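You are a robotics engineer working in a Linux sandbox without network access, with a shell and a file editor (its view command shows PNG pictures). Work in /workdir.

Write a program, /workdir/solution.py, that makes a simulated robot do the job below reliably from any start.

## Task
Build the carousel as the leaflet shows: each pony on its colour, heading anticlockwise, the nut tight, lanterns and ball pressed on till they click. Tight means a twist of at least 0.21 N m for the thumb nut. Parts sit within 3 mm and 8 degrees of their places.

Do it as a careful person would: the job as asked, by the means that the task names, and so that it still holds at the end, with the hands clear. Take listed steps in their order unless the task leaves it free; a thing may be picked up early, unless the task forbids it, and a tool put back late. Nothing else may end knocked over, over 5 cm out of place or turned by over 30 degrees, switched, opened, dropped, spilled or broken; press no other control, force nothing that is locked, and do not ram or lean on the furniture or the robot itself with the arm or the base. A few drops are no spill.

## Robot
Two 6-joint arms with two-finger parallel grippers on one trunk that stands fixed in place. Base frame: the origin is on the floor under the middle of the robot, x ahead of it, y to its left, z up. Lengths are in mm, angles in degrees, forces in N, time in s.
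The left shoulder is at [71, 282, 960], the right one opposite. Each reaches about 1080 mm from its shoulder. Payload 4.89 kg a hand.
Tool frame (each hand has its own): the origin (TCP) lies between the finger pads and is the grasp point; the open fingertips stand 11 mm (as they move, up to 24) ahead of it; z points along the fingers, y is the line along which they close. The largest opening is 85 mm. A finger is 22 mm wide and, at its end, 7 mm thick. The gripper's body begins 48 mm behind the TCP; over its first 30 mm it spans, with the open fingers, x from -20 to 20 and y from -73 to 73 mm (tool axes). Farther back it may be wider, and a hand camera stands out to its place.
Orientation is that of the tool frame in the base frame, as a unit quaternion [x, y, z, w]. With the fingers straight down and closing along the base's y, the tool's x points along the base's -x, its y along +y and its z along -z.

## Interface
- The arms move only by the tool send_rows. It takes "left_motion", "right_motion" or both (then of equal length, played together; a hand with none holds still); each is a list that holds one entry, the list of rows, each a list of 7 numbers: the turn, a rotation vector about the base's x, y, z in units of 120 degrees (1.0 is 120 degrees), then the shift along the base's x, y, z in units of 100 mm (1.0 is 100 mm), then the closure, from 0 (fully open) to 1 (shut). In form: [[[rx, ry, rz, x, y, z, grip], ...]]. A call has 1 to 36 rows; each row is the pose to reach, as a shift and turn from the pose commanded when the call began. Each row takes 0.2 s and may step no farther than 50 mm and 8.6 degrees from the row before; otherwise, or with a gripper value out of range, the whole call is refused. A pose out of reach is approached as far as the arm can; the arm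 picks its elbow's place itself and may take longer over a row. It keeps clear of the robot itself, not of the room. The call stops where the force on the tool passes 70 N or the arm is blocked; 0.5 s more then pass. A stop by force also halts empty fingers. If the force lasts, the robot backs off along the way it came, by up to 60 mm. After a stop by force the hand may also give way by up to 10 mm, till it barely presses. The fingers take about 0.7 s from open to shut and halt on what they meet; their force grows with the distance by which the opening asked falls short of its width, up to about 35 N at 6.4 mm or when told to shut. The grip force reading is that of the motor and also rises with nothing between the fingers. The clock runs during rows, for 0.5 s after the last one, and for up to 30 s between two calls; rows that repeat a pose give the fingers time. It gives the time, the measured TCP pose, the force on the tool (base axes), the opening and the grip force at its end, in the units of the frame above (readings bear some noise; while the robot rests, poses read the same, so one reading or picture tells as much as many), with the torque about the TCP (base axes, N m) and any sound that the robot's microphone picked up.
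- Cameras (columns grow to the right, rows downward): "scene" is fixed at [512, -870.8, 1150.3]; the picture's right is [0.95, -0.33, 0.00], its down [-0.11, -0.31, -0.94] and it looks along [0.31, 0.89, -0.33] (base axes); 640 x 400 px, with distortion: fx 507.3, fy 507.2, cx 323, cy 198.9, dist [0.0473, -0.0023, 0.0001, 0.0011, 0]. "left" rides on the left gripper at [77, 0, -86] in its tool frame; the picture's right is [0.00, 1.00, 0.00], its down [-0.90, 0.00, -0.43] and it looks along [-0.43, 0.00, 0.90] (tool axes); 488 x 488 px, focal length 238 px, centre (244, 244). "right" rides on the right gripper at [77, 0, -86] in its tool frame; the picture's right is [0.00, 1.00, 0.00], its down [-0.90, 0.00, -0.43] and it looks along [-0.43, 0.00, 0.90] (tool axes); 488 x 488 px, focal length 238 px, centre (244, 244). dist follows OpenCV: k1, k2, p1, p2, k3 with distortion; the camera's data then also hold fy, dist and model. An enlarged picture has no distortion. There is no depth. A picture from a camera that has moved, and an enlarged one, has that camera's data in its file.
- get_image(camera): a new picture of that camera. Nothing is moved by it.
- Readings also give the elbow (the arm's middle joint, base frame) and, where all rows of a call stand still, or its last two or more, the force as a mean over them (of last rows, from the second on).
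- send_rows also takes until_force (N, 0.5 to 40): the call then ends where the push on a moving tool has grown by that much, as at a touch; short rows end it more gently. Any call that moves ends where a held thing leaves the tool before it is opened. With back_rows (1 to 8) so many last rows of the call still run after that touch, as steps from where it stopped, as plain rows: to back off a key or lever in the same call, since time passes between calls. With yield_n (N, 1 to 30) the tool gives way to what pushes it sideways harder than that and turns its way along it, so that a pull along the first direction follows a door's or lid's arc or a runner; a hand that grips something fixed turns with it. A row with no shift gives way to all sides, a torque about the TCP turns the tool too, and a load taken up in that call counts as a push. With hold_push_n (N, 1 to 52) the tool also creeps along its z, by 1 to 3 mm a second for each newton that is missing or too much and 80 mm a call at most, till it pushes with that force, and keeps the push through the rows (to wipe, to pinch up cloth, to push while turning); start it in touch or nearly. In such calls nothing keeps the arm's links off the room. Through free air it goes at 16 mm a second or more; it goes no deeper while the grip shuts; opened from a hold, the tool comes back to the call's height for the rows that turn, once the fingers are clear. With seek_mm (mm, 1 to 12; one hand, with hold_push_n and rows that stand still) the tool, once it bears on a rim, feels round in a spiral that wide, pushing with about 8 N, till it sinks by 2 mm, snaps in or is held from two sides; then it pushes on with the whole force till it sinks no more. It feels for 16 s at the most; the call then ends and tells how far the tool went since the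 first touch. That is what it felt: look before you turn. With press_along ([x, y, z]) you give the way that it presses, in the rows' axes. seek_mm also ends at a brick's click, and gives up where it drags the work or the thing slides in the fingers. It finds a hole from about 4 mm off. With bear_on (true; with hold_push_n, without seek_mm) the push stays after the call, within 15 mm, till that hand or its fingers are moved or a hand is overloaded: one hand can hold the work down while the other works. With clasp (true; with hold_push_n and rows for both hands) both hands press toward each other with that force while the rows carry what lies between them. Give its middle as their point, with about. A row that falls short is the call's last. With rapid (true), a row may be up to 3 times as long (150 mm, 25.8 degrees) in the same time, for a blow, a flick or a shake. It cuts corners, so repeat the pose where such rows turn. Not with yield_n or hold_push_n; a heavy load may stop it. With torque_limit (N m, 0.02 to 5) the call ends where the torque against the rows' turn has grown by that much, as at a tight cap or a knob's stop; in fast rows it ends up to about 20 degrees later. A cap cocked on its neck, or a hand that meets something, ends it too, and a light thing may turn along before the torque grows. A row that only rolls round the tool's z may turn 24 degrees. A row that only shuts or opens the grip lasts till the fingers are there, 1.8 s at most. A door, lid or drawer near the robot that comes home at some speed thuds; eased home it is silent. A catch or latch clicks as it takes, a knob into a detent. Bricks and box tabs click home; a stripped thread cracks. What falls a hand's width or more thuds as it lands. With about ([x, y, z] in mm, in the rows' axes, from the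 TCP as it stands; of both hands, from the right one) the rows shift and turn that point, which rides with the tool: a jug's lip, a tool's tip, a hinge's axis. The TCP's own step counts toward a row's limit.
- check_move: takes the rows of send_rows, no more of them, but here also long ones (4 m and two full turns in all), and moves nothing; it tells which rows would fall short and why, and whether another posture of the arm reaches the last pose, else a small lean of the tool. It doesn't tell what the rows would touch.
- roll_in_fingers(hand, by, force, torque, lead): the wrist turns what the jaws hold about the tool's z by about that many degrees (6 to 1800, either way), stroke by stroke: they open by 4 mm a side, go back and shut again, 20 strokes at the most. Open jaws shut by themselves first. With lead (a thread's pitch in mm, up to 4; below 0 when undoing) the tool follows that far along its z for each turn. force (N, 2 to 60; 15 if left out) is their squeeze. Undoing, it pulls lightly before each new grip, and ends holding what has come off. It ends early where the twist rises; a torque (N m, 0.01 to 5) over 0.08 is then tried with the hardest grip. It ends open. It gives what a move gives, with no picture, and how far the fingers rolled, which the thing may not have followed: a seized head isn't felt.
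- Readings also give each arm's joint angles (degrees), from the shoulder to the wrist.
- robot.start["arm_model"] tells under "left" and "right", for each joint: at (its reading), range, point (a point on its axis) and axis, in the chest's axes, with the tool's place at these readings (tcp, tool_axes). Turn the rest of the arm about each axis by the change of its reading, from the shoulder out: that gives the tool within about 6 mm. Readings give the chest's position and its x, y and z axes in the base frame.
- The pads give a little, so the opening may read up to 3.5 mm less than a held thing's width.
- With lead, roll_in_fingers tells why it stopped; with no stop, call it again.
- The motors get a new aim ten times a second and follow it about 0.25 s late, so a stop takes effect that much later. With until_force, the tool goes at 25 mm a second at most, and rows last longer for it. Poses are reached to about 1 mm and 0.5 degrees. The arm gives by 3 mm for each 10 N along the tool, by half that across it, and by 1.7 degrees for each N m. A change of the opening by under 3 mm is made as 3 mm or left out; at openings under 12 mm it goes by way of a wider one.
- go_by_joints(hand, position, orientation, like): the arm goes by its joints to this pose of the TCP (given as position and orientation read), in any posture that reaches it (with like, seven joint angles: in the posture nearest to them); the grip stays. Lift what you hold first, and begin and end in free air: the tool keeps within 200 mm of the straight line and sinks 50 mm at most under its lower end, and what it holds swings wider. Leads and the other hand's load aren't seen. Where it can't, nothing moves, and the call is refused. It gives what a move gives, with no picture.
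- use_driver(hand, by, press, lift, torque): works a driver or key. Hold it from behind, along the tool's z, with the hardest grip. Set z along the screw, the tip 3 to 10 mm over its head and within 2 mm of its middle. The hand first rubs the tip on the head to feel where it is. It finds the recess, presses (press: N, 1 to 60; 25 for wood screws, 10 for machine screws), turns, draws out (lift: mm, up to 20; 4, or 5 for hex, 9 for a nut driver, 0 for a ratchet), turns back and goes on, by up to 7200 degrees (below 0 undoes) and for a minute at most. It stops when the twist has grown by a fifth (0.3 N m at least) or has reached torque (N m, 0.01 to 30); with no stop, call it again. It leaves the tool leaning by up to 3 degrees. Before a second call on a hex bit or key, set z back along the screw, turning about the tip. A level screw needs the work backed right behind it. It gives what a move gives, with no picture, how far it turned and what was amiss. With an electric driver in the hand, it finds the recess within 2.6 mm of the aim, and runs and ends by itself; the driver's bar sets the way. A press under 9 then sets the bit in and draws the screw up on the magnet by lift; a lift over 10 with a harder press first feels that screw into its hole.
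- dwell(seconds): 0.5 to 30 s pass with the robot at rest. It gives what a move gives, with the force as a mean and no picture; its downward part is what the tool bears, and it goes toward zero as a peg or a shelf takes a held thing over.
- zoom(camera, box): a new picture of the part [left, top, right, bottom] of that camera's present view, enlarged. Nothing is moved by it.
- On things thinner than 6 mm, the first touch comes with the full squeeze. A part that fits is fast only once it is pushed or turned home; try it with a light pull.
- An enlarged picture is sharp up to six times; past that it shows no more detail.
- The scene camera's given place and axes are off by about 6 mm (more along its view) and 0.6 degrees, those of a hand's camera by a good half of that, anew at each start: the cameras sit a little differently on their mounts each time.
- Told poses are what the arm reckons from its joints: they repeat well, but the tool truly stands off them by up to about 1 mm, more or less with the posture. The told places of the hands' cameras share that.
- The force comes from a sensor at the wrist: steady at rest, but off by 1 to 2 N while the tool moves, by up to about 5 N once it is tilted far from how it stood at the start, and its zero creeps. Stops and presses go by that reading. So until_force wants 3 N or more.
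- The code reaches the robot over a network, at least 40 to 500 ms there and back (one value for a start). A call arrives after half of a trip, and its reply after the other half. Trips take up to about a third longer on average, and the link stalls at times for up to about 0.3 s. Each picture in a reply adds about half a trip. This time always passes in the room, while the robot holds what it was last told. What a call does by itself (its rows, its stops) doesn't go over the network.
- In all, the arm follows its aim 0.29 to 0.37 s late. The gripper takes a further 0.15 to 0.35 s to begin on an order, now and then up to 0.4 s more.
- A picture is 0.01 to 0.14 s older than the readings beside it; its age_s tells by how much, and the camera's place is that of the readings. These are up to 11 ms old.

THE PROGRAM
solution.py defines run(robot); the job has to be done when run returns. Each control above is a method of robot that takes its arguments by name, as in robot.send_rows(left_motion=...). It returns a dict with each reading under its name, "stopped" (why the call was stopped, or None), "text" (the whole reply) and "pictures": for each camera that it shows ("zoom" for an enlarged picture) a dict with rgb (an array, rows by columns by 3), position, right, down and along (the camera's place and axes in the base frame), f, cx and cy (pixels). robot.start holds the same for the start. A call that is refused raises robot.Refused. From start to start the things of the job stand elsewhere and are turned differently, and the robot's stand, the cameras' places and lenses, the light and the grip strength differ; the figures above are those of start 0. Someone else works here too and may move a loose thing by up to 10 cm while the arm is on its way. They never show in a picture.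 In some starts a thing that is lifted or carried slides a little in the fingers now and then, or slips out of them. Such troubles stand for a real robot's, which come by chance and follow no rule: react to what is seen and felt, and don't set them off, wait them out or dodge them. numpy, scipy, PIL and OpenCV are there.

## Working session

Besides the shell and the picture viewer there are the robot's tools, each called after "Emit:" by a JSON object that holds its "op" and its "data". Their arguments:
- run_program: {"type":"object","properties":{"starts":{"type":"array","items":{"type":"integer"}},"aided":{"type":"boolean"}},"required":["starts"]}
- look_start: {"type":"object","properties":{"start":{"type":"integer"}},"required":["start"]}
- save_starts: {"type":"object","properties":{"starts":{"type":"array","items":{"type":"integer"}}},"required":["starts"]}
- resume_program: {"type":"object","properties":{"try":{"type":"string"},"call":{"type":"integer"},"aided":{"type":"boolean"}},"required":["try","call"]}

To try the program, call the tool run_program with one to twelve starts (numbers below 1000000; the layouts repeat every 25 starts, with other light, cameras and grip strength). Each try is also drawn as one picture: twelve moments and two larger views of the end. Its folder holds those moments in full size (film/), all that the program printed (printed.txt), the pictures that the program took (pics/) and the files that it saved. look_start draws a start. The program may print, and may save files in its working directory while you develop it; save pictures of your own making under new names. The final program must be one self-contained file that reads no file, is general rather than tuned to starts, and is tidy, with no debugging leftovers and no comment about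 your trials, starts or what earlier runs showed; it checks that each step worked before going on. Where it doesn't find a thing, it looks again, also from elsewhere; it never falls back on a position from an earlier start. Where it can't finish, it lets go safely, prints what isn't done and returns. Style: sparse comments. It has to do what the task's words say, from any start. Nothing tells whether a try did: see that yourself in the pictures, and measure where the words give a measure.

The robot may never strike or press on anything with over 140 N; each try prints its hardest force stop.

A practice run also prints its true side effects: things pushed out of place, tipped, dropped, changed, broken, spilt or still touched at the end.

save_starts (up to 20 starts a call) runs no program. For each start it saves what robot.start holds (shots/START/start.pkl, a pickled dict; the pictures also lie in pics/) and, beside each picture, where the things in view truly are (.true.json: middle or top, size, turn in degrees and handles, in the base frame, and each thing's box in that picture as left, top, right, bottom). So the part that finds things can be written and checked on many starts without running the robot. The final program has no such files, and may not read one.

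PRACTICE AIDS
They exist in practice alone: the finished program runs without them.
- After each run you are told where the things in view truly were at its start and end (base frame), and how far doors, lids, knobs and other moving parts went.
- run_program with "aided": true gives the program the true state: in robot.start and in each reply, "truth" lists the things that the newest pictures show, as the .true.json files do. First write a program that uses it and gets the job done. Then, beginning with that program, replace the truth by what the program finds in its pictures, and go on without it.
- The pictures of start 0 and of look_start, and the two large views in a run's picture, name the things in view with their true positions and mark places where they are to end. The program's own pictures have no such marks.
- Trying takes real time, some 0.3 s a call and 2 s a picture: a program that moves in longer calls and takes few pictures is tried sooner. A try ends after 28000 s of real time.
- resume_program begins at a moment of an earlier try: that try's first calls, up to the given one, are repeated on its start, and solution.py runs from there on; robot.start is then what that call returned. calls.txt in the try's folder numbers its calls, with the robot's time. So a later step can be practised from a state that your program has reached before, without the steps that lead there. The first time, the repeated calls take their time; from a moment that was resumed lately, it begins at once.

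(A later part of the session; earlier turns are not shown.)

```bash
cd /workdir; cat src/30_vision.py
```

```text
# ---------------------------------------------------------------- seeing

# hue, its spread, least and most saturation
PALETTE = {'red': (357, 10, 0.45, 2), 'orange': (20, 7, 0.55, 2), 'gold': (41, 14, 0.53, 2), 'yellow': (47, 8, 0.52, 2),
           'green': (138, 18, 0.37, 2), 'teal': (175, 16, 0.4, 2), 'blue': (215, 8, 0.4, 2),
           'purple': (272, 24, 0.27, 2), 'pink': (328, 12, 0.38, 2), 'wood': (36, 10, 0.22, 0.5),
           'white': (0, 180, -1, 0.085), 'paper': (0, 180, -1, 0.13), 'cream': (0, 180, -1, 0.2)}
LOOKALIKES = [{'gold', 'yellow'}, {'white', 'cream'}, {'white', 'paper'}, {'white', ''}]
CREAM = np.array([1.05, 1.02, 0.93])


def hsv(rgb):
    return cv2.cvtColor(rgb.reshape(1, -1, 3), cv2.COLOR_RGB2HSV).reshape(rgb.shape)


def likeness(colours, name, slack=0.0):
    """From 0 to 1: how well HSV values match a named colour."""
    hue, spread, least, most = np.add(PALETTE[name], [0, 30 * slack, -0.6 * slack, slack])
    h, s, v = np.moveaxis(colours, -1, 0)
    lit = ramp(v, 0.03, 0.08) if least > 0 else ramp(v, 0.16, 0.3)
    return (ramp(abs(wrap(h - hue)), spread + 4, spread - 2) * ramp(s, least - 0.05, least + 0.05)
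            * ramp(s, most + 0.04, most - 0.04) * lit)


def colours_of(pieces):
    return np.array([piece.colour if piece else '' for piece in pieces], str)


class Lens:
    """What has been learnt of a hand's camera: how it sits on its mount, and its colour cast."""

    def __init__(self):
        self.offset, self.balance = np.eye(4), np.ones(3)


class View:
    def __init__(self, picture, lens, width):
        axes = np.array([picture['right'], picture['down'], picture['along']]).T
        self.told = pose(Rotation.from_matrix(axes).as_matrix(), picture['position'])
        self.rgb = cv2.GaussianBlur(picture['rgb'].astype(np.float32) / 255, (0, 0), 0.7)
        self.focal, self.middle = picture['f'], np.array([picture['cx'], picture['cy']]) - 0.5
        self.lens, self.hand = lens, gripper(width).put(self.told @ inverse(CAMERA))

    @property
    def pose(self):
        return self.told @ self.lens.offset

    @property
    def eye(self):
        return self.pose[:3, 3]

    def local(self, points):
        C = self.pose
        return (points - C[:3, 3]) @ C[:3, :3]

    def project(self, points):
        p = self.local(points)
        return self.middle + self.focal * p[..., :2] / np.maximum(p[..., 2:], 1e-3)

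    def rays(self, pixels):
        p = (pixels - self.middle) / self.focal
        return unit(np.concatenate([p, np.ones_like(p[..., :1])], -1) @ self.pose[:3, :3].T)

    def on_level(self, pixels, height):
        rays = self.rays(pixels)
        return self.eye + rays * ((height - self.eye[2]) / np.minimum(rays[..., 2], -1e-3))[..., None]

    def holds(self, pixels, margin=1):
        return np.all((pixels >= margin) & (pixels <= len(self.rgb) - 1 - margin), -1)

    def sample(self, pixels):
        at = pixels.astype(np.float32).reshape(len(pixels), -1, 2)
        rgb = cv2.remap(self.rgb, at[..., 0], at[..., 1], cv2.INTER_LINEAR, borderMode=cv2.BORDER_REPLICATE)
        return (rgb.reshape(*pixels.shape[:-1], 3) * self.lens.balance).astype(np.float32)

    @cached_property
    def colours(self):
        return hsv((self.rgb * self.lens.balance).astype(np.float32))

    def blobs(self, colour, others=(), region=True):
        """Middles and areas, in pixels, of the patches of a colour that the other things do not account for."""
        mask = ((likeness(self.colours, colour) > 0.5) & region).astype(np.uint8)
        for thing in others:
            for piece in thing.pieces:
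                if piece.colour in (colour, 'paper') or {colour, piece.colour} in LOOKALIKES:
                    points = apply(thing.pose, piece.points)
                    if self.local(points)[:, 2].min() > 10:
                        hull = cv2.convexHull(self.project(points).astype(np.int32))
                        cv2.fillConvexPoly(mask, hull, 0)
                        cv2.polylines(mask, [hull], True, 0, 5)
        _, _, stats, middles = cv2.connectedComponentsWithStats(cv2.morphologyEx(mask, cv2.MORPH_OPEN, np.ones((3, 3))))
        return middles[1:], stats[1:, cv2.CC_STAT_AREA]


class Outline:
    """Points along the edges that a thing shows in a view, and where the picture has them."""

    def __init__(self, view, thing, others):
        self.view, T = view, thing.pose
        spacing = np.clip(thing.radius / 18, 1, 2.5)
        points, normals, pieces = [np.zeros((0, 3))], [np.zeros((0, 2))], []
        for piece in thing.pieces:
            corners = apply(T, piece.points)
            depths = view.local(corners)[:, 2]
            if piece.trust and depths.min() > 10:
                pixels = view.project(corners)
                a = cv2.convexHull(pixels.astype(np.float32), returnPoints=False)[:, 0]
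                b = np.roll(a, -1)
                lengths = norm(pixels[b] - pixels[a], axis=1)
                ends = np.cumsum(lengths)
                along = np.arange(0, ends[-1], spacing * view.focal / depths.mean())
                k = np.searchsorted(ends, along, 'right')
                points.append(corners[b[k]] + (corners[a[k]] - corners[b[k]]) * ((ends[k] - along) / lengths[k])[:, None])
                normals.append(unit(pixels[b[k]] - pixels[a[k]])[:, ::-1] * [1, -1])
                pieces += [piece] * len(k)
        points, normals, pieces = np.vstack(points), np.vstack(normals), np.array(pieces, object)
        pixels, scale = view.project(points), view.focal / view.local(points)[:, 2]
        colours, far = colours_of(pieces), norm(points - view.eye, axis=1)
        trust, face = spacing * np.array([piece.trust for piece in pieces]), np.array([p.face for p in pieces], bool)
        step = 0.4 * scale[:, None] * normals
        rays = view.rays(np.vstack([pixels - step, pixels + step]))
        own, blocking = cast(view.eye, rays, [thing]), cast(view.eye, rays, [view.hand, *others])
        (inside, outside), (_, depth) = np.split(own[1], 2), np.split(own[0], 2)
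        behind = np.split(colours_of(np.where(own[0] < blocking[0], own[1], blocking[1])), 2)[1]
        shown = (inside == pieces) & (depth > far - 3) & (face | (colours_of(outside) != colours))
        keep = shown & view.holds(pixels, 3) & (np.minimum(*np.split(blocking[0], 2)) > far - 3)
        keep &= face | (behind != colours)
        self.whole, self.trust, self.crease = trust[shown].sum(), trust[keep], (behind == colours)[keep]
        self.local = apply(inverse(T), points[keep])
        self.pixels, self.normals, self.scale, self.colours = pixels[keep], normals[keep], scale[keep], colours[keep]

    def search(self, reach):
        """Looks along each normal, `reach` mm either way, for the edge of the right colour."""
        self.found, self.strength = self.pixels, np.zeros(len(self.pixels))
        if not len(self.pixels):
            return self
        steps = np.arange(-17, 18)
        stride = np.maximum(reach * self.scale / 12, 0.5)[:, None] * self.normals
        line = self.pixels[:, None] + stride[:, None] * steps[:, None]
        aside = self.normals[:, None, ::-1] * [1, -1] * np.maximum(0.25 * self.scale, 0.7)[:, None, None]
        rgb = sum(self.view.sample(line + k * aside) for k in (-1, 0, 1)) / 3
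        colours, tone = hsv(rgb), np.sqrt(rgb)
        slope = norm(tone[:, 6:-4] - tone[:, 4:-6], axis=2)
        rise = norm(tone[:, 8:-2] - tone[:, 2:-8], axis=2)
        fits = np.zeros_like(slope)
        for name in set(self.colours):
            rows = self.colours == name
            if name == 'hole':
                value = colours[rows, :, 2] + 0.02
                fits[rows] = ramp(value[:, 8:-2] / value[:, 2:-8], 1.1, 1.7)
            else:
                like, about = likeness(colours[rows], name), likeness(colours[rows], name, 0.12)
                within, beyond = (about[:, 2:-8] + about[:, :-10]) / 2, (like[:, 8:-2] + like[:, 10:]) / 2
                fits[rows] = (0.05 + 0.95 * within) * (1 - 0.75 * beyond * ~self.crease[rows, None])
        peak = np.pad((slope[:, 1:-1] >= slope[:, 2:]) & (slope[:, 1:-1] > slope[:, :-2]), ((0, 0), (1, 1)))
        merit = peak * fits * ramp(rise, 0.015, 0.09) * self.view.holds(line[:, 5:-5], 2)
        rows = np.arange(len(merit))
        best = np.argmax(merit * np.sqrt(slope) * np.exp(-(steps[5:-5] / 11) ** 2), 1).clip(1, 23)
        a, b, c = (slope[rows, best + k] for k in (-1, 0, 1))
        exact = best - 12 + np.clip(0.5 * (a - c) / np.minimum(a - 2 * b + c, -1e-6), -0.5, 0.5)
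        self.found, self.strength = self.pixels + exact[:, None] * stride, merit[rows, best]
        return self

    def misses(self, T):
        """How far, in mm, the edges found lie outside those of the thing at pose T."""
        return np.sum((self.found - self.view.project(apply(T, self.local))) * self.normals, 1) / self.scale

    def slopes(self, T, pivot):
        points = apply(T, self.local)
        p = self.view.local(points)
        pull = np.column_stack([self.normals, -np.sum(self.normals * p[:, :2], 1) / p[:, 2]]) @ self.view.pose[:3, :3].T
        return np.hstack([pull, np.radians(np.cross(points - pivot, pull))])

    def agreement(self, T):
        return self.strength * np.exp(-(self.misses(T) / (0.6 + 1 / self.scale)) ** 2)


def fit(views, thing, others, spread, reaches, frame=np.eye(3), floor=None, least=0.0):
    """Moves a thing till its edges lie on those in the views. Returns the share of them that agree.

    `spread` is how far it may be off, in three shifts and three turns along the axes of `frame`;
    `floor` is the height at which it rests, and how sure that is; `least` is the share of it that should show.
    """
    guess, T, axes = thing.pose, thing.pose, np.kron(np.eye(2), frame)
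    stiffness = axes @ np.diag(np.asarray(spread, float) ** -2) @ axes.T
    for reach in reaches:
        outlines = [Outline(view, thing.put(T), others).search(reach) for view in views]
        for _ in range(4):
            pivot = apply(T, thing.centre)
            H = stiffness.copy()
            g = stiffness @ np.r_[apply(guess, thing.centre) - pivot, rotvec(guess[:3, :3] @ T[:3, :3].T)]
            for outline in outlines:
                J, miss = outline.slopes(T, pivot), outline.misses(T)
                noise = np.hypot(0.2 * reach, 0.3 / outline.scale)
                weight = 0.2 * outline.strength * outline.trust / noise ** 2 / (1 + (miss / (2.5 * noise)) ** 2) ** 2
                H, g = H + J.T @ (J * weight[:, None]), g + J.T @ (miss * weight)
            if floor:
                H[2, 2] += floor[1] ** -2
                g[2] += (floor[0] - apply(T, thing.points)[:, 2].min()) / floor[1] ** 2
            step = np.linalg.solve(H, g)
            T = shifted(turned(T, rotation(step[3:]), pivot), step[:3])
    thing.put(T)
    shown = max(sum(outline.trust.sum() for outline in outlines), least * outlines[0].whole)
    agreed = sum(outline.agreement(T) @ outline.trust for outline in outlines)
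    return agreed / (shown + 10)


def guesses(view, thing, others, near, within, orientations, count):
    """Poses at about the height of `near`, and `within` mm of it, in which the thing best covers its colours."""
    far = norm(near - view.eye)
    aim = swing(view.pose[:3, 2], unit(near - view.eye)) @ view.pose[:3, :3]
    cell = thing.radius / 16
    half = 18 + int(within / cell)
    steps = np.arange(-half, half + 1) * cell / far
    rays = unit(np.dstack([*np.meshgrid(steps, steps), np.ones((len(steps),) * 2)]) @ aim.T)
    pixels = view.project(view.eye + rays)
    colours = hsv(view.sample(pixels))
    depth, struck = cast(view.eye, rays.reshape(-1, 3), [view.hand, *others])
    known = colours_of(struck).reshape(rays.shape[:2])
    clear = view.holds(pixels) & (depth.reshape(known.shape) > far - 0.5 * thing.radius)
    names = sorted({piece.colour for piece in thing.pieces} & set(PALETTE))
    evidence = []
    for name in names:
        alike = np.isin(known, [name, *(other for pair in LOOKALIKES if name in pair for other in pair)])
        signs = np.minimum(2 * likeness(colours, name) - 1, np.where(alike, 0.15, 1))
        evidence.append(np.where(clear, signs, -0.1).astype(np.float32))
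    results = []
    for R in orientations:
        labels = np.zeros((37, 37), np.uint8)
        for piece in sorted(thing.pieces, key=lambda piece: R[2] @ piece.centre):
            if piece.colour in names:
                p = (piece.points - thing.centre) @ (R.T @ aim) + far * UP
                corners = (18 + p[:, :2] / p[:, 2:] * far / cell) * 16
                cv2.fillConvexPoly(labels, cv2.convexHull(corners.astype(np.int32)), names.index(piece.colour) + 1, shift=4)
        score = sum(cv2.matchTemplate(layer, (labels == k + 1).astype(np.float32), cv2.TM_CCORR)
                    for k, layer in enumerate(evidence))
        _, best, _, (column, row) = cv2.minMaxLoc(score)
        if best > 0.1 * np.count_nonzero(labels):
            results.append((best, R, rays[row + 18, column + 18]))
    chosen = []
    for _, R, ray in sorted(results, key=lambda result: -result[0]):
        if len(chosen) < count and all(norm(rotvec(R @ T[:3, :3].T)) > 28 for T in chosen):
            chosen.append(pose(R, view.eye + far * ray - R @ thing.centre))
    return chosen


def spot_deck(view, deck):
    """Finds the bare deck by its ring of coloured spots. Returns how well the best place fits."""
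    marks = {colour: SPOT_RING * heading(angle) for colour, angle in SPOTS.items()}
    probes = np.array([mark + 13 * heading(np.arange(0, 360, 45.0)) for mark in marks.values()])
    between = np.vstack([radius * heading(np.array(STUDS, float)) for radius in (35, SPOT_RING)])
    found = {}
    for colour in SPOTS:
        middles, areas = view.blobs(colour)
        found[colour] = view.on_level(middles[np.argsort(-areas)[:8]], view.eye[2] - 1) - view.eye
    best = 0
    for one, two in itertools.combinations(SPOTS, 2):
        for a, b in itertools.product(found[one], found[two]):
            drop = norm(marks[two] - marks[one]) / max(norm(b - a), 1e-6)
            if 100 < drop < 700:
                R = turn(UP, azimuth(b - a) - azimuth(marks[two] - marks[one]))
                T = pose(R, view.eye + drop * a - R @ marks[one])
                colours = hsv(view.sample(view.project(apply(T, probes))))
                score = np.mean([likeness(row, colour).mean() for row, colour in zip(colours, SPOTS)])
                score *= np.mean(hsv(view.sample(view.project(apply(T, between))))[:, 1] < 0.35)
                if score > best:
                    best = score
                    deck.put(T)
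    return best


def balance_colours(views, deck):
    """Takes out a camera's colour cast, by the deck's cream top."""
    lens = views[0].lens
    between = apply(deck.pose, np.vstack([radius * heading(np.array(STUDS, float)) for radius in (35, 50, 65, 78)]))
    rgb = np.vstack([view.sample(view.project(between)) for view in views])
    lens.balance = lens.balance * CREAM / np.median(rgb / rgb.mean(1, keepdims=True), 0)


def calibrate(views, deck, marks, level=None):
    """Finds how a camera sits on its mount from where it saw the deck's marks in several views.

    Returns the deck's pose and the largest miss in mm.
    """
    lens, guess = views[0].lens, deck.pose

    def misses(v):
        lens.offset = pose(rotation(v[3:6]), v[:3])
        T = pose(turn(UP, v[9]) @ guess[:3, :3], guess[:3, 3] + v[6:9])
        return T, np.array([view.local(apply(T, SPOT_RING * heading(np.array([*SPOTS.values()], float)))) - seen
                            for view, seen in zip(views, marks)])

    def cost(v):
        T, miss = misses(v)
        height = 0 if level is None else (T[2, 3] - level) / 0.05
        return np.r_[(miss / [1, 1, 2.5]).ravel(), v[:3] / 4, v[3:6] / 0.4, height]

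    T, miss = misses(least_squares(cost, np.zeros(10)).x)
    return T, abs(miss[..., :2]).max()
```

```bash
cd /workdir; cat src/40_world.py; cat dev/v0.py; cat dev/survey_eval.py
```

```text
# ---------------------------------------------------------------- the bench and what is known to be on it

SEEN = 0.3


class Bench:
    """The board's frame has its origin on its top, where the deck belongs; x points to the leaflet."""

    def __init__(self):
        self.deck = deck()
        self.board = Thing('board', [Piece('wood', block([-170, -430, -BOARD_HEIGHT], [130, 430, 0]))])
        self.ground = Thing('ground', [Piece('table', block([-240, -625, -60], [400, 565, -BOARD_HEIGHT]), 0),
                                       Piece('wood', block([-170, -430, -60], [130, 430, 0]), 0)])
        pegs = [Piece('wood', lathe((3.5, 0), (3.5, 7), sides=8) + [x, y, 0], 0)
                for x in (-125, -60) for y in (200, 280, 360)]
        tenons = [Piece('gold', block([x - 3.5, y - 7, 0], [x + 3.5, y + 7, TENON_HEIGHT]), 0)
                  for x in (20, 85) for y in (195, 290, 385)]
        self.rack = Thing('rack', pegs + tenons)
        blue = [[172, 380, -11], [172, 430, -11], [190, 478, -11], [400, 460, -11], [400, 290, -11], [250, 290, -11],
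                [182, 375, 35], [182, 430, 35], [225, 350, 100], [225, 420, 100], [320, 330, 110], [320, 430, 110]]
        pink = [[195, -230, -11], [195, -290, -11], [250, -470, -11], [400, -470, -11], [400, -280, -11],
                [195, -235, 25], [245, -330, 75], [260, -420, 75], [340, -310, 80], [340, -420, 80]]
        self.cloths = Thing('cloths', [Piece('blue', np.array(blue, float), 0), Piece('pink', np.array(pink, float), 0)])
        screen = [[x, y, z] for x, y in [(-325, -620), (-580, -555), (-800, -650), (-325, -900)] for z in (-700, 225)]
        self.furniture = Thing('furniture', [Piece('grey', np.array(screen, float), 0),
                                             Piece('grey', block([-30, -1100, -700], [500, -650, 700]), 0)])
        self.leaflet = Thing('leaflet', [Piece('paper', slab([(0, -11), (4, -11), (150, 258), (146, 260)], 415))])
        for thing in self.ground, self.rack, self.cloths, self.furniture:
            thing.put(np.eye(4), self.board)
        self.drums = [ring(colour + ' drum', colour, 36, 28) for colour in DRUMS]
        self.lanterns = [lantern() for _ in STUDS]
        self.ponies = [pony(colour) for colour in SPOTS]
        self.canopy, self.collar, self.nut, self.ball = canopy(), ring('collar', 'blue', 26, 10), nut(), ball()
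        self.parts = [self.canopy, *self.ponies, *self.drums, self.collar, self.nut, self.ball, *self.lanterns]

    def things(self, *without):
        every = [self.ground, self.rack, self.cloths, self.furniture, self.leaflet, self.deck, *self.parts]
        return [thing for thing in every if thing.local is not None and thing not in without]

    def loose(self):
        return [part for part in self.parts if part.carrier is None]

    def lay_out(self):
        self.board.put(shifted(self.deck.pose, -DECK_HEIGHT * UP))
        self.leaflet.put(self.board.pose @ pose(p=[165, 0, 0]))

    def fit_fixtures(self, views):
        others = [self.cloths, self.deck]
        fit(views, self.board, others, [40, 40, 1e-3, 1e-3, 1e-3, 8], [50, 30, 15, 8, 4, 2])
        self.leaflet.put(self.board.pose @ pose(p=[178, 0, 0]))
        if fit(views, self.leaflet, others, [20, 30, 1e-3, 1e-3, 1e-3, 4], [45, 30, 15, 8, 4]) < 0.1:
            self.leaflet.put(self.board.pose @ pose(p=[150, 0, 0]))

    def table_in(self, view):
        """Marks the pixels of a view that look down on the table."""
        steps = np.arange(2, len(view.rgb), 4.0)
        points = view.on_level(np.dstack(np.meshgrid(steps, steps)), self.board.pose[2, 3] - BOARD_HEIGHT)
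        x, y, _ = np.moveaxis(apply(inverse(self.board.pose), points), -1, 0)
        return np.kron((x > -228) & (x < 330) & (y > -615) & (y < 555), np.ones((4, 4), bool))

    def unrest(self, part):
        """How far a part is from lying on the table, the board or the deck."""
        points = apply(part.pose, part.points)
        return abs(min(thing.gaps(points, np.zeros(len(points)), 20).min() for thing in (self.ground, self.deck)))

    def leaning(self, part):
        x, y, _ = apply(inverse(self.board.pose) @ part.pose, part.points).T
        over = (x > -170) & (x < 130) & (abs(y) < 430)
        return over.any() and not over.all()

    def sighting(self, views, part, near, within):
        """The score and pose of the likeliest way in which a loose part lies near a place in the first view."""
        view, others, before, best = views[0], self.things(part), part.local, (0, None)
        for orientations, count, tilt in (part.rests, 3, 1.5), (part.leans, 2, 10):
            for T in guesses(view, part, others, near, within, orientations, count):
                ray = apply(T, part.centre) - view.eye
                for level in self.board.pose[2, 3] + np.array([-BOARD_HEIGHT, 0, DECK_HEIGHT]):
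                    part.put(shifted(T, ray * (level - apply(T, part.points)[:, 2].min()) / min(ray[2], -1)))
                    if self.unrest(part) < 9:
                        spread = [6, 6, 6, tilt, tilt, 12]
                        score = fit(views, part, others, spread, [4, 2.5, 1.5, 1.2], floor=(level, 0.7), least=0.7)
                        score *= ramp(self.unrest(part), 8, 3) * (0.9 if part.pose[2, 2] < -0.8 else 1)
                        score *= 1 if orientations is part.rests else 0.95 if self.leaning(part) else 0.75
                        best = max(best, (score, part.pose), key=lambda sighting: sighting[0])
        part.put(before)
        return best

    def scan(self, views, parts):
        """Searches whole views for loose parts; those not found lose their place."""
        tables = [self.table_in(view) for view in views]
        for part in parts:
            part.put(None)
        for _, group in itertools.groupby(parts, lambda part: part.name):
            group, found = list(group), []
            part, colour = group[0], group[0].pieces[0].colour
            patch = np.vstack([piece.points for piece in part.pieces if piece.colour == colour])
            height = self.board.pose[2, 3] + min(patch[:, 2].mean(), part.radius) - 5
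            clues = []
            for view, table in zip(views, tables):
                for pixel, area in zip(*view.blobs(colour, self.things(), table)):
                    near = view.on_level(pixel, height)
                    size = np.sqrt(area) * view.local(near)[2] / view.focal / norm(np.ptp(patch, axis=0))
                    if 0.15 < size < 1:
                        clues.append((norm(near - view.eye), view, near))
            for _, view, near in sorted(clues, key=lambda clue: clue[0]):
                if all(score < 0.5 or norm(apply(T, part.centre) - near) > part.radius for score, T in found):
                    also = [other for other in views if other is not view and other.holds(other.project(near))]
                    also.sort(key=lambda other: norm(near - other.eye))
                    found.append(self.sighting([view, *also[:1]], part, near, part.radius))
            for score, T in sorted(found, key=lambda sighting: -sighting[0]):
                taken = [other.middle for other in parts if other.local is not None]
                if group and score > SEEN and all(norm(apply(T, part.centre) - at) > 15 for at in taken):
                    group[0].score = score
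                    group.pop(0).put(T)
import sys,pickle,time; sys.path.insert(0,'/workdir')
import glob
for _f in sorted(glob.glob('/workdir/src/*.py')): exec(compile(open(_f).read(),_f,'exec'))
from PIL import Image,ImageDraw
np.set_printoptions(precision=2,suppress=True,linewidth=170)
def se3(v): return pose(rotation(v[3:]),v[:3])
def sheet(ims,out='/tmp/a.png',W=1900):
    x=y=h=0; pos=[]
    for i in ims:
        if x+i.width>W: x=0;y+=h;h=0
        pos.append((x,y)); x+=i.width; h=max(h,i.height)
    M=Image.new('RGB',(W if y else x,y+h))
    for i,p in zip(ims,pos): M.paste(i,p)
    M.save(out)
def overlay(view,things,others=(),size=470,crop=False,name='',reach=1.0,found=True):
    rgb=(np.clip(view.rgb*view.lens.balance,0,1)**0.8*255).astype(np.uint8)
    os_=[Outline(view,t,[o for o in list(others)+list(things) if o is not t]).search(reach) for t in things]
    box=(0,0,len(rgb),len(rgb))
    if crop:
        p=np.vstack([view.project(apply(t.pose,t.points)) for t in things]).clip(0,len(rgb)); c=(p.min(0)+p.max(0))/2; h=max((p.max(0)-p.min(0)).max()/2*(1.25 if crop is True else crop),12)
        box=(int(c[0]-h),int(c[1]-h),int(c[0]-h)+int(2*h),int(c[1]-h)+int(2*h))
    k=size/(box[2]-box[0]); im=Image.fromarray(rgb).crop(box).resize((size,size),Image.BICUBIC); d=ImageDraw.Draw(im)
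    for t,o in zip(things,os_):
        ag=o.agreement(t.pose) if len(o.pixels) else []
        for p,a in zip(o.pixels,ag):
            x,y=(p+.5-box[:2])*k; d.rectangle([x-.5,y-.5,x+.5,y+.5],fill=(0,255,0) if a>.5 else (255,255,0) if a>.15 else (255,0,255))
    d.text((3,3),name,fill=(255,255,255),stroke_width=1,stroke_fill=(0,0,0))
    return im
def loadpic(path):
    import json
    j=json.load(open(path[:-4]+'.json')); j['rgb']=np.array(Image.open(path).convert('RGB')); return j
K1={'left':np.array([0.61,1.,-4.88,-0.12,0.55,-0.6]),'right':np.array([-2.04,-3.2,0.06,0.13,-0.06,-0.24])}
def lenses1():
    L={}
    for h in K1: L[h]=Lens(); L[h].offset=se3(K1[h])
    return L
def residuals(views,thing,others=()):
    out={}
    for v in views:
        o=Outline(v,thing,others).search(1.2); m=o.misses(thing.pose)
        for c,l,x,s in zip(o.colours,o.local,m,o.strength):
            if s>.3: out.setdefault(c,[]).append(x)
    return {str(c):(len(x),round(float(np.median(x)),2),round(float(np.std(x)),2)) for c,x in out.items()}
def loadstart(n):
    f=glob.glob('/workdir/runs/01[01]_start%d/data.pkl'%n)[0]; D=pickle.load(open(f,'rb')); C=pickle.load(open('/workdir/dev/cal.pkl','rb')); L={}
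    for h in ('left','right'):
        L[h]=Lens(); L[h].offset,L[h].balance,T=C[f[9:],h]
    tr=[t for t in D['truth'] if 'deck' in t['name']][0]
    V={k:[View(x[1],L[x[0]],x[2]) for x in D[k]] for k in ('over','deck','wide')}
    return V,T,D['truth'],pose(turn(UP,tr['yaw']+90.),[*tr['centre'][:2],751])
STARTS=[100,104,106,109,105,107,110,113,116,119,122,124]
def loadworld(n):
    W=pickle.load(open(f'/workdir/dev/world{n}.pkl','rb')); b=Bench(); b.board.put(W['board']); b.leaflet.put(W['leaflet']); b.deck.put(W['deck'])
    for p,T in zip(b.parts,W['parts']): p.put(T)
    return b
def start1():
    D=pickle.load(open('/workdir/runs/007_start1/geo.pkl','rb')); L=lenses1()
    VS={k:[View(x[1],L[x[0]],85) for x in v] for k,v in D.items()}
    dk=deck().put(pose(p=[810,40,777]))
    for h in L:
        vs=[v for v in VS['deck'] if v.lens is L[h]]
        if vs: balance_colours(vs,dk)
    return VS,L,dk
def resmap(views,thing,others=(),key=None,reach=1.2,each=False):
    out={}
    for v in views:
        T0=thing.pose
        if each: fit([v],thing,others,[1,1,1,.5,.5,.5],[1.5,1,.7])
        o=Outline(v,thing,others).search(reach); m=o.misses(thing.pose)
        for c,l,x,s in zip(o.colours,o.local,m,o.strength):
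            if s>.4: out.setdefault((str(c),*key(l)),[]).append(x)
        thing.put(T0)
    return ' '.join(f"{k}:{len(x)} {np.median(x):+.2f}" for k,x in sorted(out.items()) if len(x)>7)
def shapefit(make,p0,groups,others=lambda:[],iters=4,each=0.0,sig=1.0,reach=(1.5,1.2,1,.8,.8,.8)):
    """groups: list of (views,T). Fits shape params; pose per group (+ small freedom per view)."""
    p=np.array(p0,float); Ts=[[T for v in vs] for vs,T in groups]; GT=[T for _,T in groups]
    for it in range(iters):
        th=make(*p); n=len(p); ths=[make(*(p+0.1*np.eye(n)[k])) for k in range(n)]
        nv=sum(len(vs) for vs,_ in groups); N=n+6*len(groups)+6*nv; H=np.zeros((N,N)); g=np.zeros(N); iv=0; ms=[]
        H[:n,:n]+=np.eye(n)/sig**2; g[:n]+=(np.array(p0)-p)/sig**2
        for gi,(vs,_) in enumerate(groups):
            a=n+6*gi; H[a:a+6,a:a+6]+=np.eye(6)*0.05
            for vi,v in enumerate(vs):
                T=Ts[gi][vi]; th.put(T); o=Outline(v,th,others()).search(reach[it]); m=o.misses(T); piv=apply(T,th.centre); b_=n+6*len(groups)+6*iv; iv+=1
                W=np.diag(np.r_[[each+1e-3]*3,[each*.3+1e-3]*3]**-2); H[b_:b_+6,b_:b_+6]+=W
                g[b_:b_+6]+=W@np.r_[apply(GT[gi],th.centre)-piv,rotvec(GT[gi][:3,:3]@T[:3,:3].T)]
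                if not len(m): continue
                Jp=o.slopes(T,piv); J=np.zeros((len(m),N)); J[:,a:a+6]=Jp; J[:,b_:b_+6]=Jp
                # nearest vertices carry the shape derivative
                d=np.zeros((len(m),n,3)); P=th.points; dP=np.stack([(t.points-P)/0.1 for t in ths],1); k0=0; best=np.full(len(m),9.)
                for pc in th.pieces:
                    Q=pc.points; px=v.project(apply(T,Q)); ok=(o.colours==pc.colour)&(abs(pc.distance(o.local))<0.02)
                    if ok.any():
                        h=cv2.convexHull(px.astype(np.float32),returnPoints=False)[:,0]; A,B=Q[h],Q[np.roll(h,-1)]; X_=o.local[ok]
                        t=np.clip(((X_[:,None]-A)*(B-A)).sum(-1)/np.maximum(((B-A)**2).sum(-1),1e-9),0,1); e=norm(X_[:,None]-A-t[...,None]*(B-A),axis=2); j=e.argmin(1); r=np.arange(len(j))
                        dd=dP[k0+h[j]]*(1-t[r,j])[:,None,None]+dP[k0+np.roll(h,-1)[j]]*t[r,j][:,None,None]; idx=np.flatnonzero(ok); up=e[r,j]<best[idx]; d[idx[up]]=dd[up]; best[idx[up]]=e[r,j][up]
                    k0+=len(Q)
                J[:,:n]=np.einsum('ij,ikj->ik',Jp[:,:3]@T[:3,:3],d)
                w=o.strength*o.trust/0.2**2/(1+(m/(0.4*reach[it]))**2)**2*.3; H+=J.T@(J*w[:,None]); g+=J.T@(m*w); ms+=list(m[o.strength>.4])
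        x=np.linalg.solve(H,g); p=p+x[:n]; iv=0
        for gi,(vs,_) in enumerate(groups):
            s=x[n+6*gi:n+6*gi+6]; mv=lambda T,s: shifted(turned(T,rotation(s[3:]),apply(T,th.centre)),s[:3]); GT[gi]=mv(GT[gi],s)
            for vi in range(len(vs)): b_=n+6*len(groups)+6*iv; iv+=1; Ts[gi][vi]=mv(Ts[gi][vi],s+x[b_:b_+6])
    print('p',p,'sd',np.sqrt(np.diag(np.linalg.inv(H))[:n]),'mad',round(np.median(np.abs(ms)),3),len(ms),[ (T[:3,3].round(1),T[:3,2].round(3)) for T in GT])
    return make(*p),Ts
exec(open('/workdir/dev/v0.py').read())
def names(t): return t['name'].replace(' column drum',' drum').replace('toy ','').replace('canopy collar','collar').replace('striped ','')
out={}
for n in [int(a) for a in sys.argv[1:]] or STARTS:
    V,T,tr,B0=loadstart(n); b=Bench(); b.deck.put(T); b.lay_out(); t=time.time()
    if n==124: b.board.put(B0)
    b.fit_fixtures(V['wide']); b.scan(V['wide'],b.parts)
    e=inverse(B0)@b.board.pose; l=inverse(B0)@b.leaflet.pose
    s=f'{n} {time.time()-t:.0f}s board {e[:2,3].round(0)} leaf {l[:2,3].round(0)} {azimuth(l[:3,0]):.0f}'
    s+=' low '+' '.join(f'{p.name[:8]}{p.score:.2f}' for p in b.parts if p.local is not None and p.score<.45)
    s+=' | MISSING '+str([p.name for p in b.parts if p.local is None])
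    for x in tr:
        ps=[p for p in b.parts if p.name==names(x) and p.local is not None]
        if ps:
            p=min(ps,key=lambda p:norm(p.middle-x['centre'])); d=p.middle-x['centre']; tilt=angle_between(p.pose[:3,2],UP)
            if p.reversible: tilt=min(tilt,180-tilt)
            xt=min(x['tilt'],180-x['tilt']) if p.reversible else x['tilt']
            if norm(d)>4 or abs(tilt-xt)>8: s+=f' !{p.name} {d.round(0)} tilt {tilt:.0f}/{xt}'
    s+=f" nut {angle_between(b.nut.pose[:3,2],UP):.0f}" if b.nut.local is not None else ''
    print(s,flush=True); out[n]={'board':b.board.pose,'leaflet':b.leaflet.pose,'deck':b.deck.pose,'parts':[p.local for p in b.parts]}
    pickle.dump(out[n],open(f'/workdir/dev/world{n}.pkl','wb'))
```

```bash
cd /workdir; cat dev/k0.py; cat dev/base0.py; cat tab2.py; python tab2.py 0 | head -40; ls runs/009_start1 runs/010_start100; cat build.sh
```

```text
import numpy as np, time, cv2
from scipy.spatial.transform import Rotation as Rot
from scipy.optimize import least_squares
UP = np.array([0., 0., 1.])
DOWN = np.diag([-1., 1., -1.])
def unit(v):
    v = np.asarray(v, float)
    return v / np.maximum(np.linalg.norm(v, axis=-1, keepdims=True), 1e-12)
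def turn(axis, deg): return Rot.from_rotvec(unit(axis) * np.radians(deg)).as_matrix()
def rz(a): return turn([0,0,1],a)
def ry(a): return turn([0,1,0],a)
def rx(a): return turn([1,0,0],a)
def pose(R, p):
    T = np.eye(4); T[:3, :3] = R; T[:3, 3] = p
    return T
def lean(tilt, toward, roll=0):
    """tool z tilted by tilt toward azimuth"""
    a=np.radians(toward)
    return turn([np.sin(a),-np.cos(a),0],tilt)@rz(roll)@DOWN
MOUNT=pose(np.array([[0,1,0],[-0.9025,0,-0.4307],[-0.4307,0,0.9025]]).T,[77,0,-86])
def ik(T, side):
    s = 1. if side=='left' else -1.
    x,y,z,p=T[...,:3,0],T[...,:3,1],T[...,:3,2],T[...,:3,3]
    W=p-242*z-np.array([60,420*s,960.])
    r=np.hypot(W[...,0],W[...,1])
    phi=np.arctan2(W[...,1],W[...,0])+s*np.arcsin(np.clip(134/r,-1,1))
    u=np.stack([np.cos(phi),np.sin(phi),0*phi],-1); n=np.stack([-np.sin(phi),np.cos(phi),0*phi],-1)
    q6=np.arccos(np.clip(-s*(z*n).sum(-1),-1,1))
    al=np.arctan2(-(z*u).sum(-1),-z[...,2])  # pitch: 0 down, + toward robot
    a=(W*u).sum(-1)-100*np.cos(al); b=W[...,2]+100*np.sin(al)
    d=np.hypot(a,b)
    q4=np.arccos(np.clip((d*d-425**2-392**2)/(2*425*392),-1,1))
    q2=np.arctan2(a,b)-np.arctan2(392*np.sin(q4),425+392*np.cos(q4))
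    q5=q2+q4-al
    e=u*np.cos(al)[...,None]-UP*np.sin(al)[...,None]
    q7=s*np.arctan2(-(y*e).sum(-1),-(x*e).sum(-1))
    return np.degrees(np.stack([-s*phi,q2,q4,q5,q6,q7],-1)),d
class Arm:
    def __init__(s,robot,h):
        s.r=robot; s.h=h; s.g=0.; s.upd(robot.start); s.cmd=s.T.copy(); s.verbose=True
    def upd(s,r):
        s.last=r
        s.p=np.array(r[s.h+'_position']); s.R=Rot.from_quat(r[s.h+'_orientation']).as_matrix(); s.T=pose(s.R,s.p)
        s.w=r[s.h+'_width']; s.f=np.array(r[s.h+'_contact_force']); s.q=r[s.h+'_joint angles']; s.tq=np.array(r[s.h+'_wrist_torque'])
    def rows(s,rows,tag='',**kw):
        r=s.r.send_rows(**{s.h+'_motion':[[[float(x) for x in q] for q in rows]]},**kw)
        s.upd(r)
        extra=[l for l in r['text'].split('\n') if not l.startswith(('stopped','t:','left_','right_','chest','left joints','right joints'))]
        if s.verbose: print(s.h[0],tag,'t',r['t'],'at',s.p,'f',s.f,'tq',s.tq,'w',s.w,'gf',r[s.h+'_grasp_force'],'|',(r['stopped'] or '')[:75],*extra)
        return r
    def move(s,p=None,R=None,g=None,step=40,hold=0,**kw):
        p0,R0=s.cmd[:3,3],s.cmd[:3,:3]
        p=p0 if p is None else np.array(p,float); R=R0 if R is None else R
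        if g is not None: s.g=g
        d=p-p0; rv=Rot.from_matrix(R@R0.T).as_rotvec(degrees=True)
        n=int(max(1,np.ceil(np.linalg.norm(d)/step),np.ceil(np.linalg.norm(rv)/8)))
        rows=[[*(rv*k/n/120),*(d*k/n/100),s.g] for k in list(range(1,n+1))+[n]*hold]
        r=s.rows(rows,'to %s'%p.round(1),**kw)
        s.cmd=pose(R,p)
        if r['stopped'] or kw or np.linalg.norm(s.p-p)>5: s.cmd=s.T.copy()
        return r
    def grip(s,g): return s.move(g=g)
    def cam(s): return s.cmd@MOUNT
    def zoom(s,P,mm):
        C=s.cam(); d=C[:3,:3].T@(np.array(P)-C[:3,3]); u=244+237.6*d[:2]/d[2]; h=int(min(244,max(41,mm/d[2]*237.6/2)))
        u=np.clip(np.round(u),h,488-h)
        return s.r.zoom(camera=s.h,box=[int(u[0]-h),int(u[1]-h),int(u[0]+h),int(u[1]+h)])['pictures']['zoom']
    def look(s,P,R,dist,mm,ray=(-0.35,0,0.94)):
        p=np.array(P)-R@(MOUNT[:3,3]+unit(ray)*dist)
        q,d=ik(pose(R,p),s.h)
        if d>812: print('too far',d); return
        s.move(p,R,hold=1)
        return s.zoom(P,mm)
import numpy as np, time
from scipy.spatial.transform import Rotation as Rot
DOWN=np.array([[-1.,0,0],[0,1,0],[0,0,-1]])
def rz(a): return Rot.from_euler('z',a,degrees=True).as_matrix()
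def ry(a): return Rot.from_euler('y',a,degrees=True).as_matrix()
def rx(a): return Rot.from_euler('x',a,degrees=True).as_matrix()
class Arm:
    def __init__(s,robot,h):
        s.r=robot; s.h=h; s.g=0.; s.upd(robot.start)
    def upd(s,r):
        s.last=r
        s.p=np.array(r[s.h+'_position']); s.R=Rot.from_quat(r[s.h+'_orientation']).as_matrix()
        s.w=r[s.h+'_width']; s.f=np.array(r[s.h+'_contact_force']); s.q=r[s.h+'_joint angles']
    def move(s,p=None,R=None,g=None,step=40,**kw):
        p=s.p if p is None else np.array(p,float); R=s.R if R is None else R
        if g is not None: s.g=g
        d=p-s.p; rv=Rot.from_matrix(R@s.R.T).as_rotvec(degrees=True)
        n=int(max(1,np.ceil(np.linalg.norm(d)/step),np.ceil(np.linalg.norm(rv)/8)))
        rows=[[*(rv*k/n/120),*(d*k/n/100),s.g] for k in range(1,n+1)]
        rows=[[float(x) for x in r] for r in rows]
        t=time.time()
        r=s.r.send_rows(**{s.h+'_motion':[rows]},**kw)
        s.upd(r)
        print(s.h,'to',p.round(1),'at',s.p,'f',s.f,'w',s.w,'stop',r['stopped'],'q',s.q,'pics',list(r.get('pictures',{})),'%.1fs'%(time.time()-t))
        return r
import json,glob,pickle,sys
for s in map(int,sys.argv[1:]):
    seen={}
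    for c in ['scene','left','right']:
        for t in json.load(open(f'shots/{s}/pics/000_{c}.true.json'))['things']:
            seen[(t['name'],tuple(t.get('centre',t.get('top',[]))))]=t
    d=pickle.load(open(f'shots/{s}/start.pkl','rb'))
    out=[]
    for k in sorted(seen):
        t=seen[k]
        if 'pony' in t['name'] and 'yellow' not in t['name']: continue
        n=t['name'].replace(' column drum','D').replace('toy lantern','L').replace('canopy collar','col').replace('carousel ','').replace('striped ','').replace('yellow pony','yp')
        c=t['centre']
        out.append(f"{n}({c[0]:.0f},{c[1]:.0f},{c[2]:.0f}"+(f" y{t['yaw']:.0f}" if n in('L','deck','yp') or t['tilt'] else '')+(f" T{t['tilt']}" if (t['tilt'] and not(n=='L' and t['tilt'] in(89,90,91))) else '')+")")
    print(s,' '.join(out))
0 col(746,-275,756) deck(860,-10,861 y-90) orangeD(740,-152,765) purpleD(804,-171,765) canopy(942,-350,774) tealD(980,-151,765) L(764,446,748 y-141) L(796,144,759 y-169) L(914,266,759 y177) whiteD(666,50,754) yp(880,185,803 y-90)
runs/009_start1:
calls.txt
film
film.png
pics
printed.txt
solution.py

runs/010_start100:
calls.txt
data.pkl
film
film.png
pics
printed.txt
solution.py
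#!/bin/sh
# build.sh [extra files...]  -> solution.py
cd /workdir
python3 - "$@" <<'P'
import sys,glob
parts=[open(f).read().strip('\n') for f in sorted(glob.glob('src/*.py'))+sys.argv[1:]]
open('solution.py','w').write('\n\n\n'.join(parts)+'\n')
P
```

Emit:
{"op": "look_start", "data": {"start": 1}}

```text
t: 0.0
left_position: [520.7, 207.8, 1100.4]
left_orientation: [0.003, 1.0, -0.002, 0.0]
left_contact_force: [0.0, 0.0, 0.0]
left_wrist_torque: [0.0, 0.0, 0.0]
left_width: 85.1
left_grasp_force: 0.1
left_joint angles: [9.3, -0.1, 0.0, 96.4, 96.2, 89.8, 9.1]
left_elbow: [58.0, 413.1, 1385.0]
right_position: [619.6, -313.0, 1007.7]
right_orientation: [0.0, 1.0, 0.0, 0.0]
right_contact_force: [0.0, 0.0, 0.0]
right_wrist_torque: [0.0, 0.0, 0.0]
right_width: 85.1
right_grasp_force: 0.1
right_joint angles: [-2.8, 11.3, 0.0, 97.6, 108.9, 90.0, -2.8]
right_elbow: [142.9, -417.1, 1377.0]
chest position: [0.0, 0.0, 960.0]
chest axes: [[1.0, -0.0004, 0.0], [0.0004, 1.0, 0.0], [0.0, 0.0, 1.0]]
pictures: runs/012_start1/pics/000_scene.png, runs/012_start1/pics/000_right.png, runs/012_start1/pics/000_left.png
```

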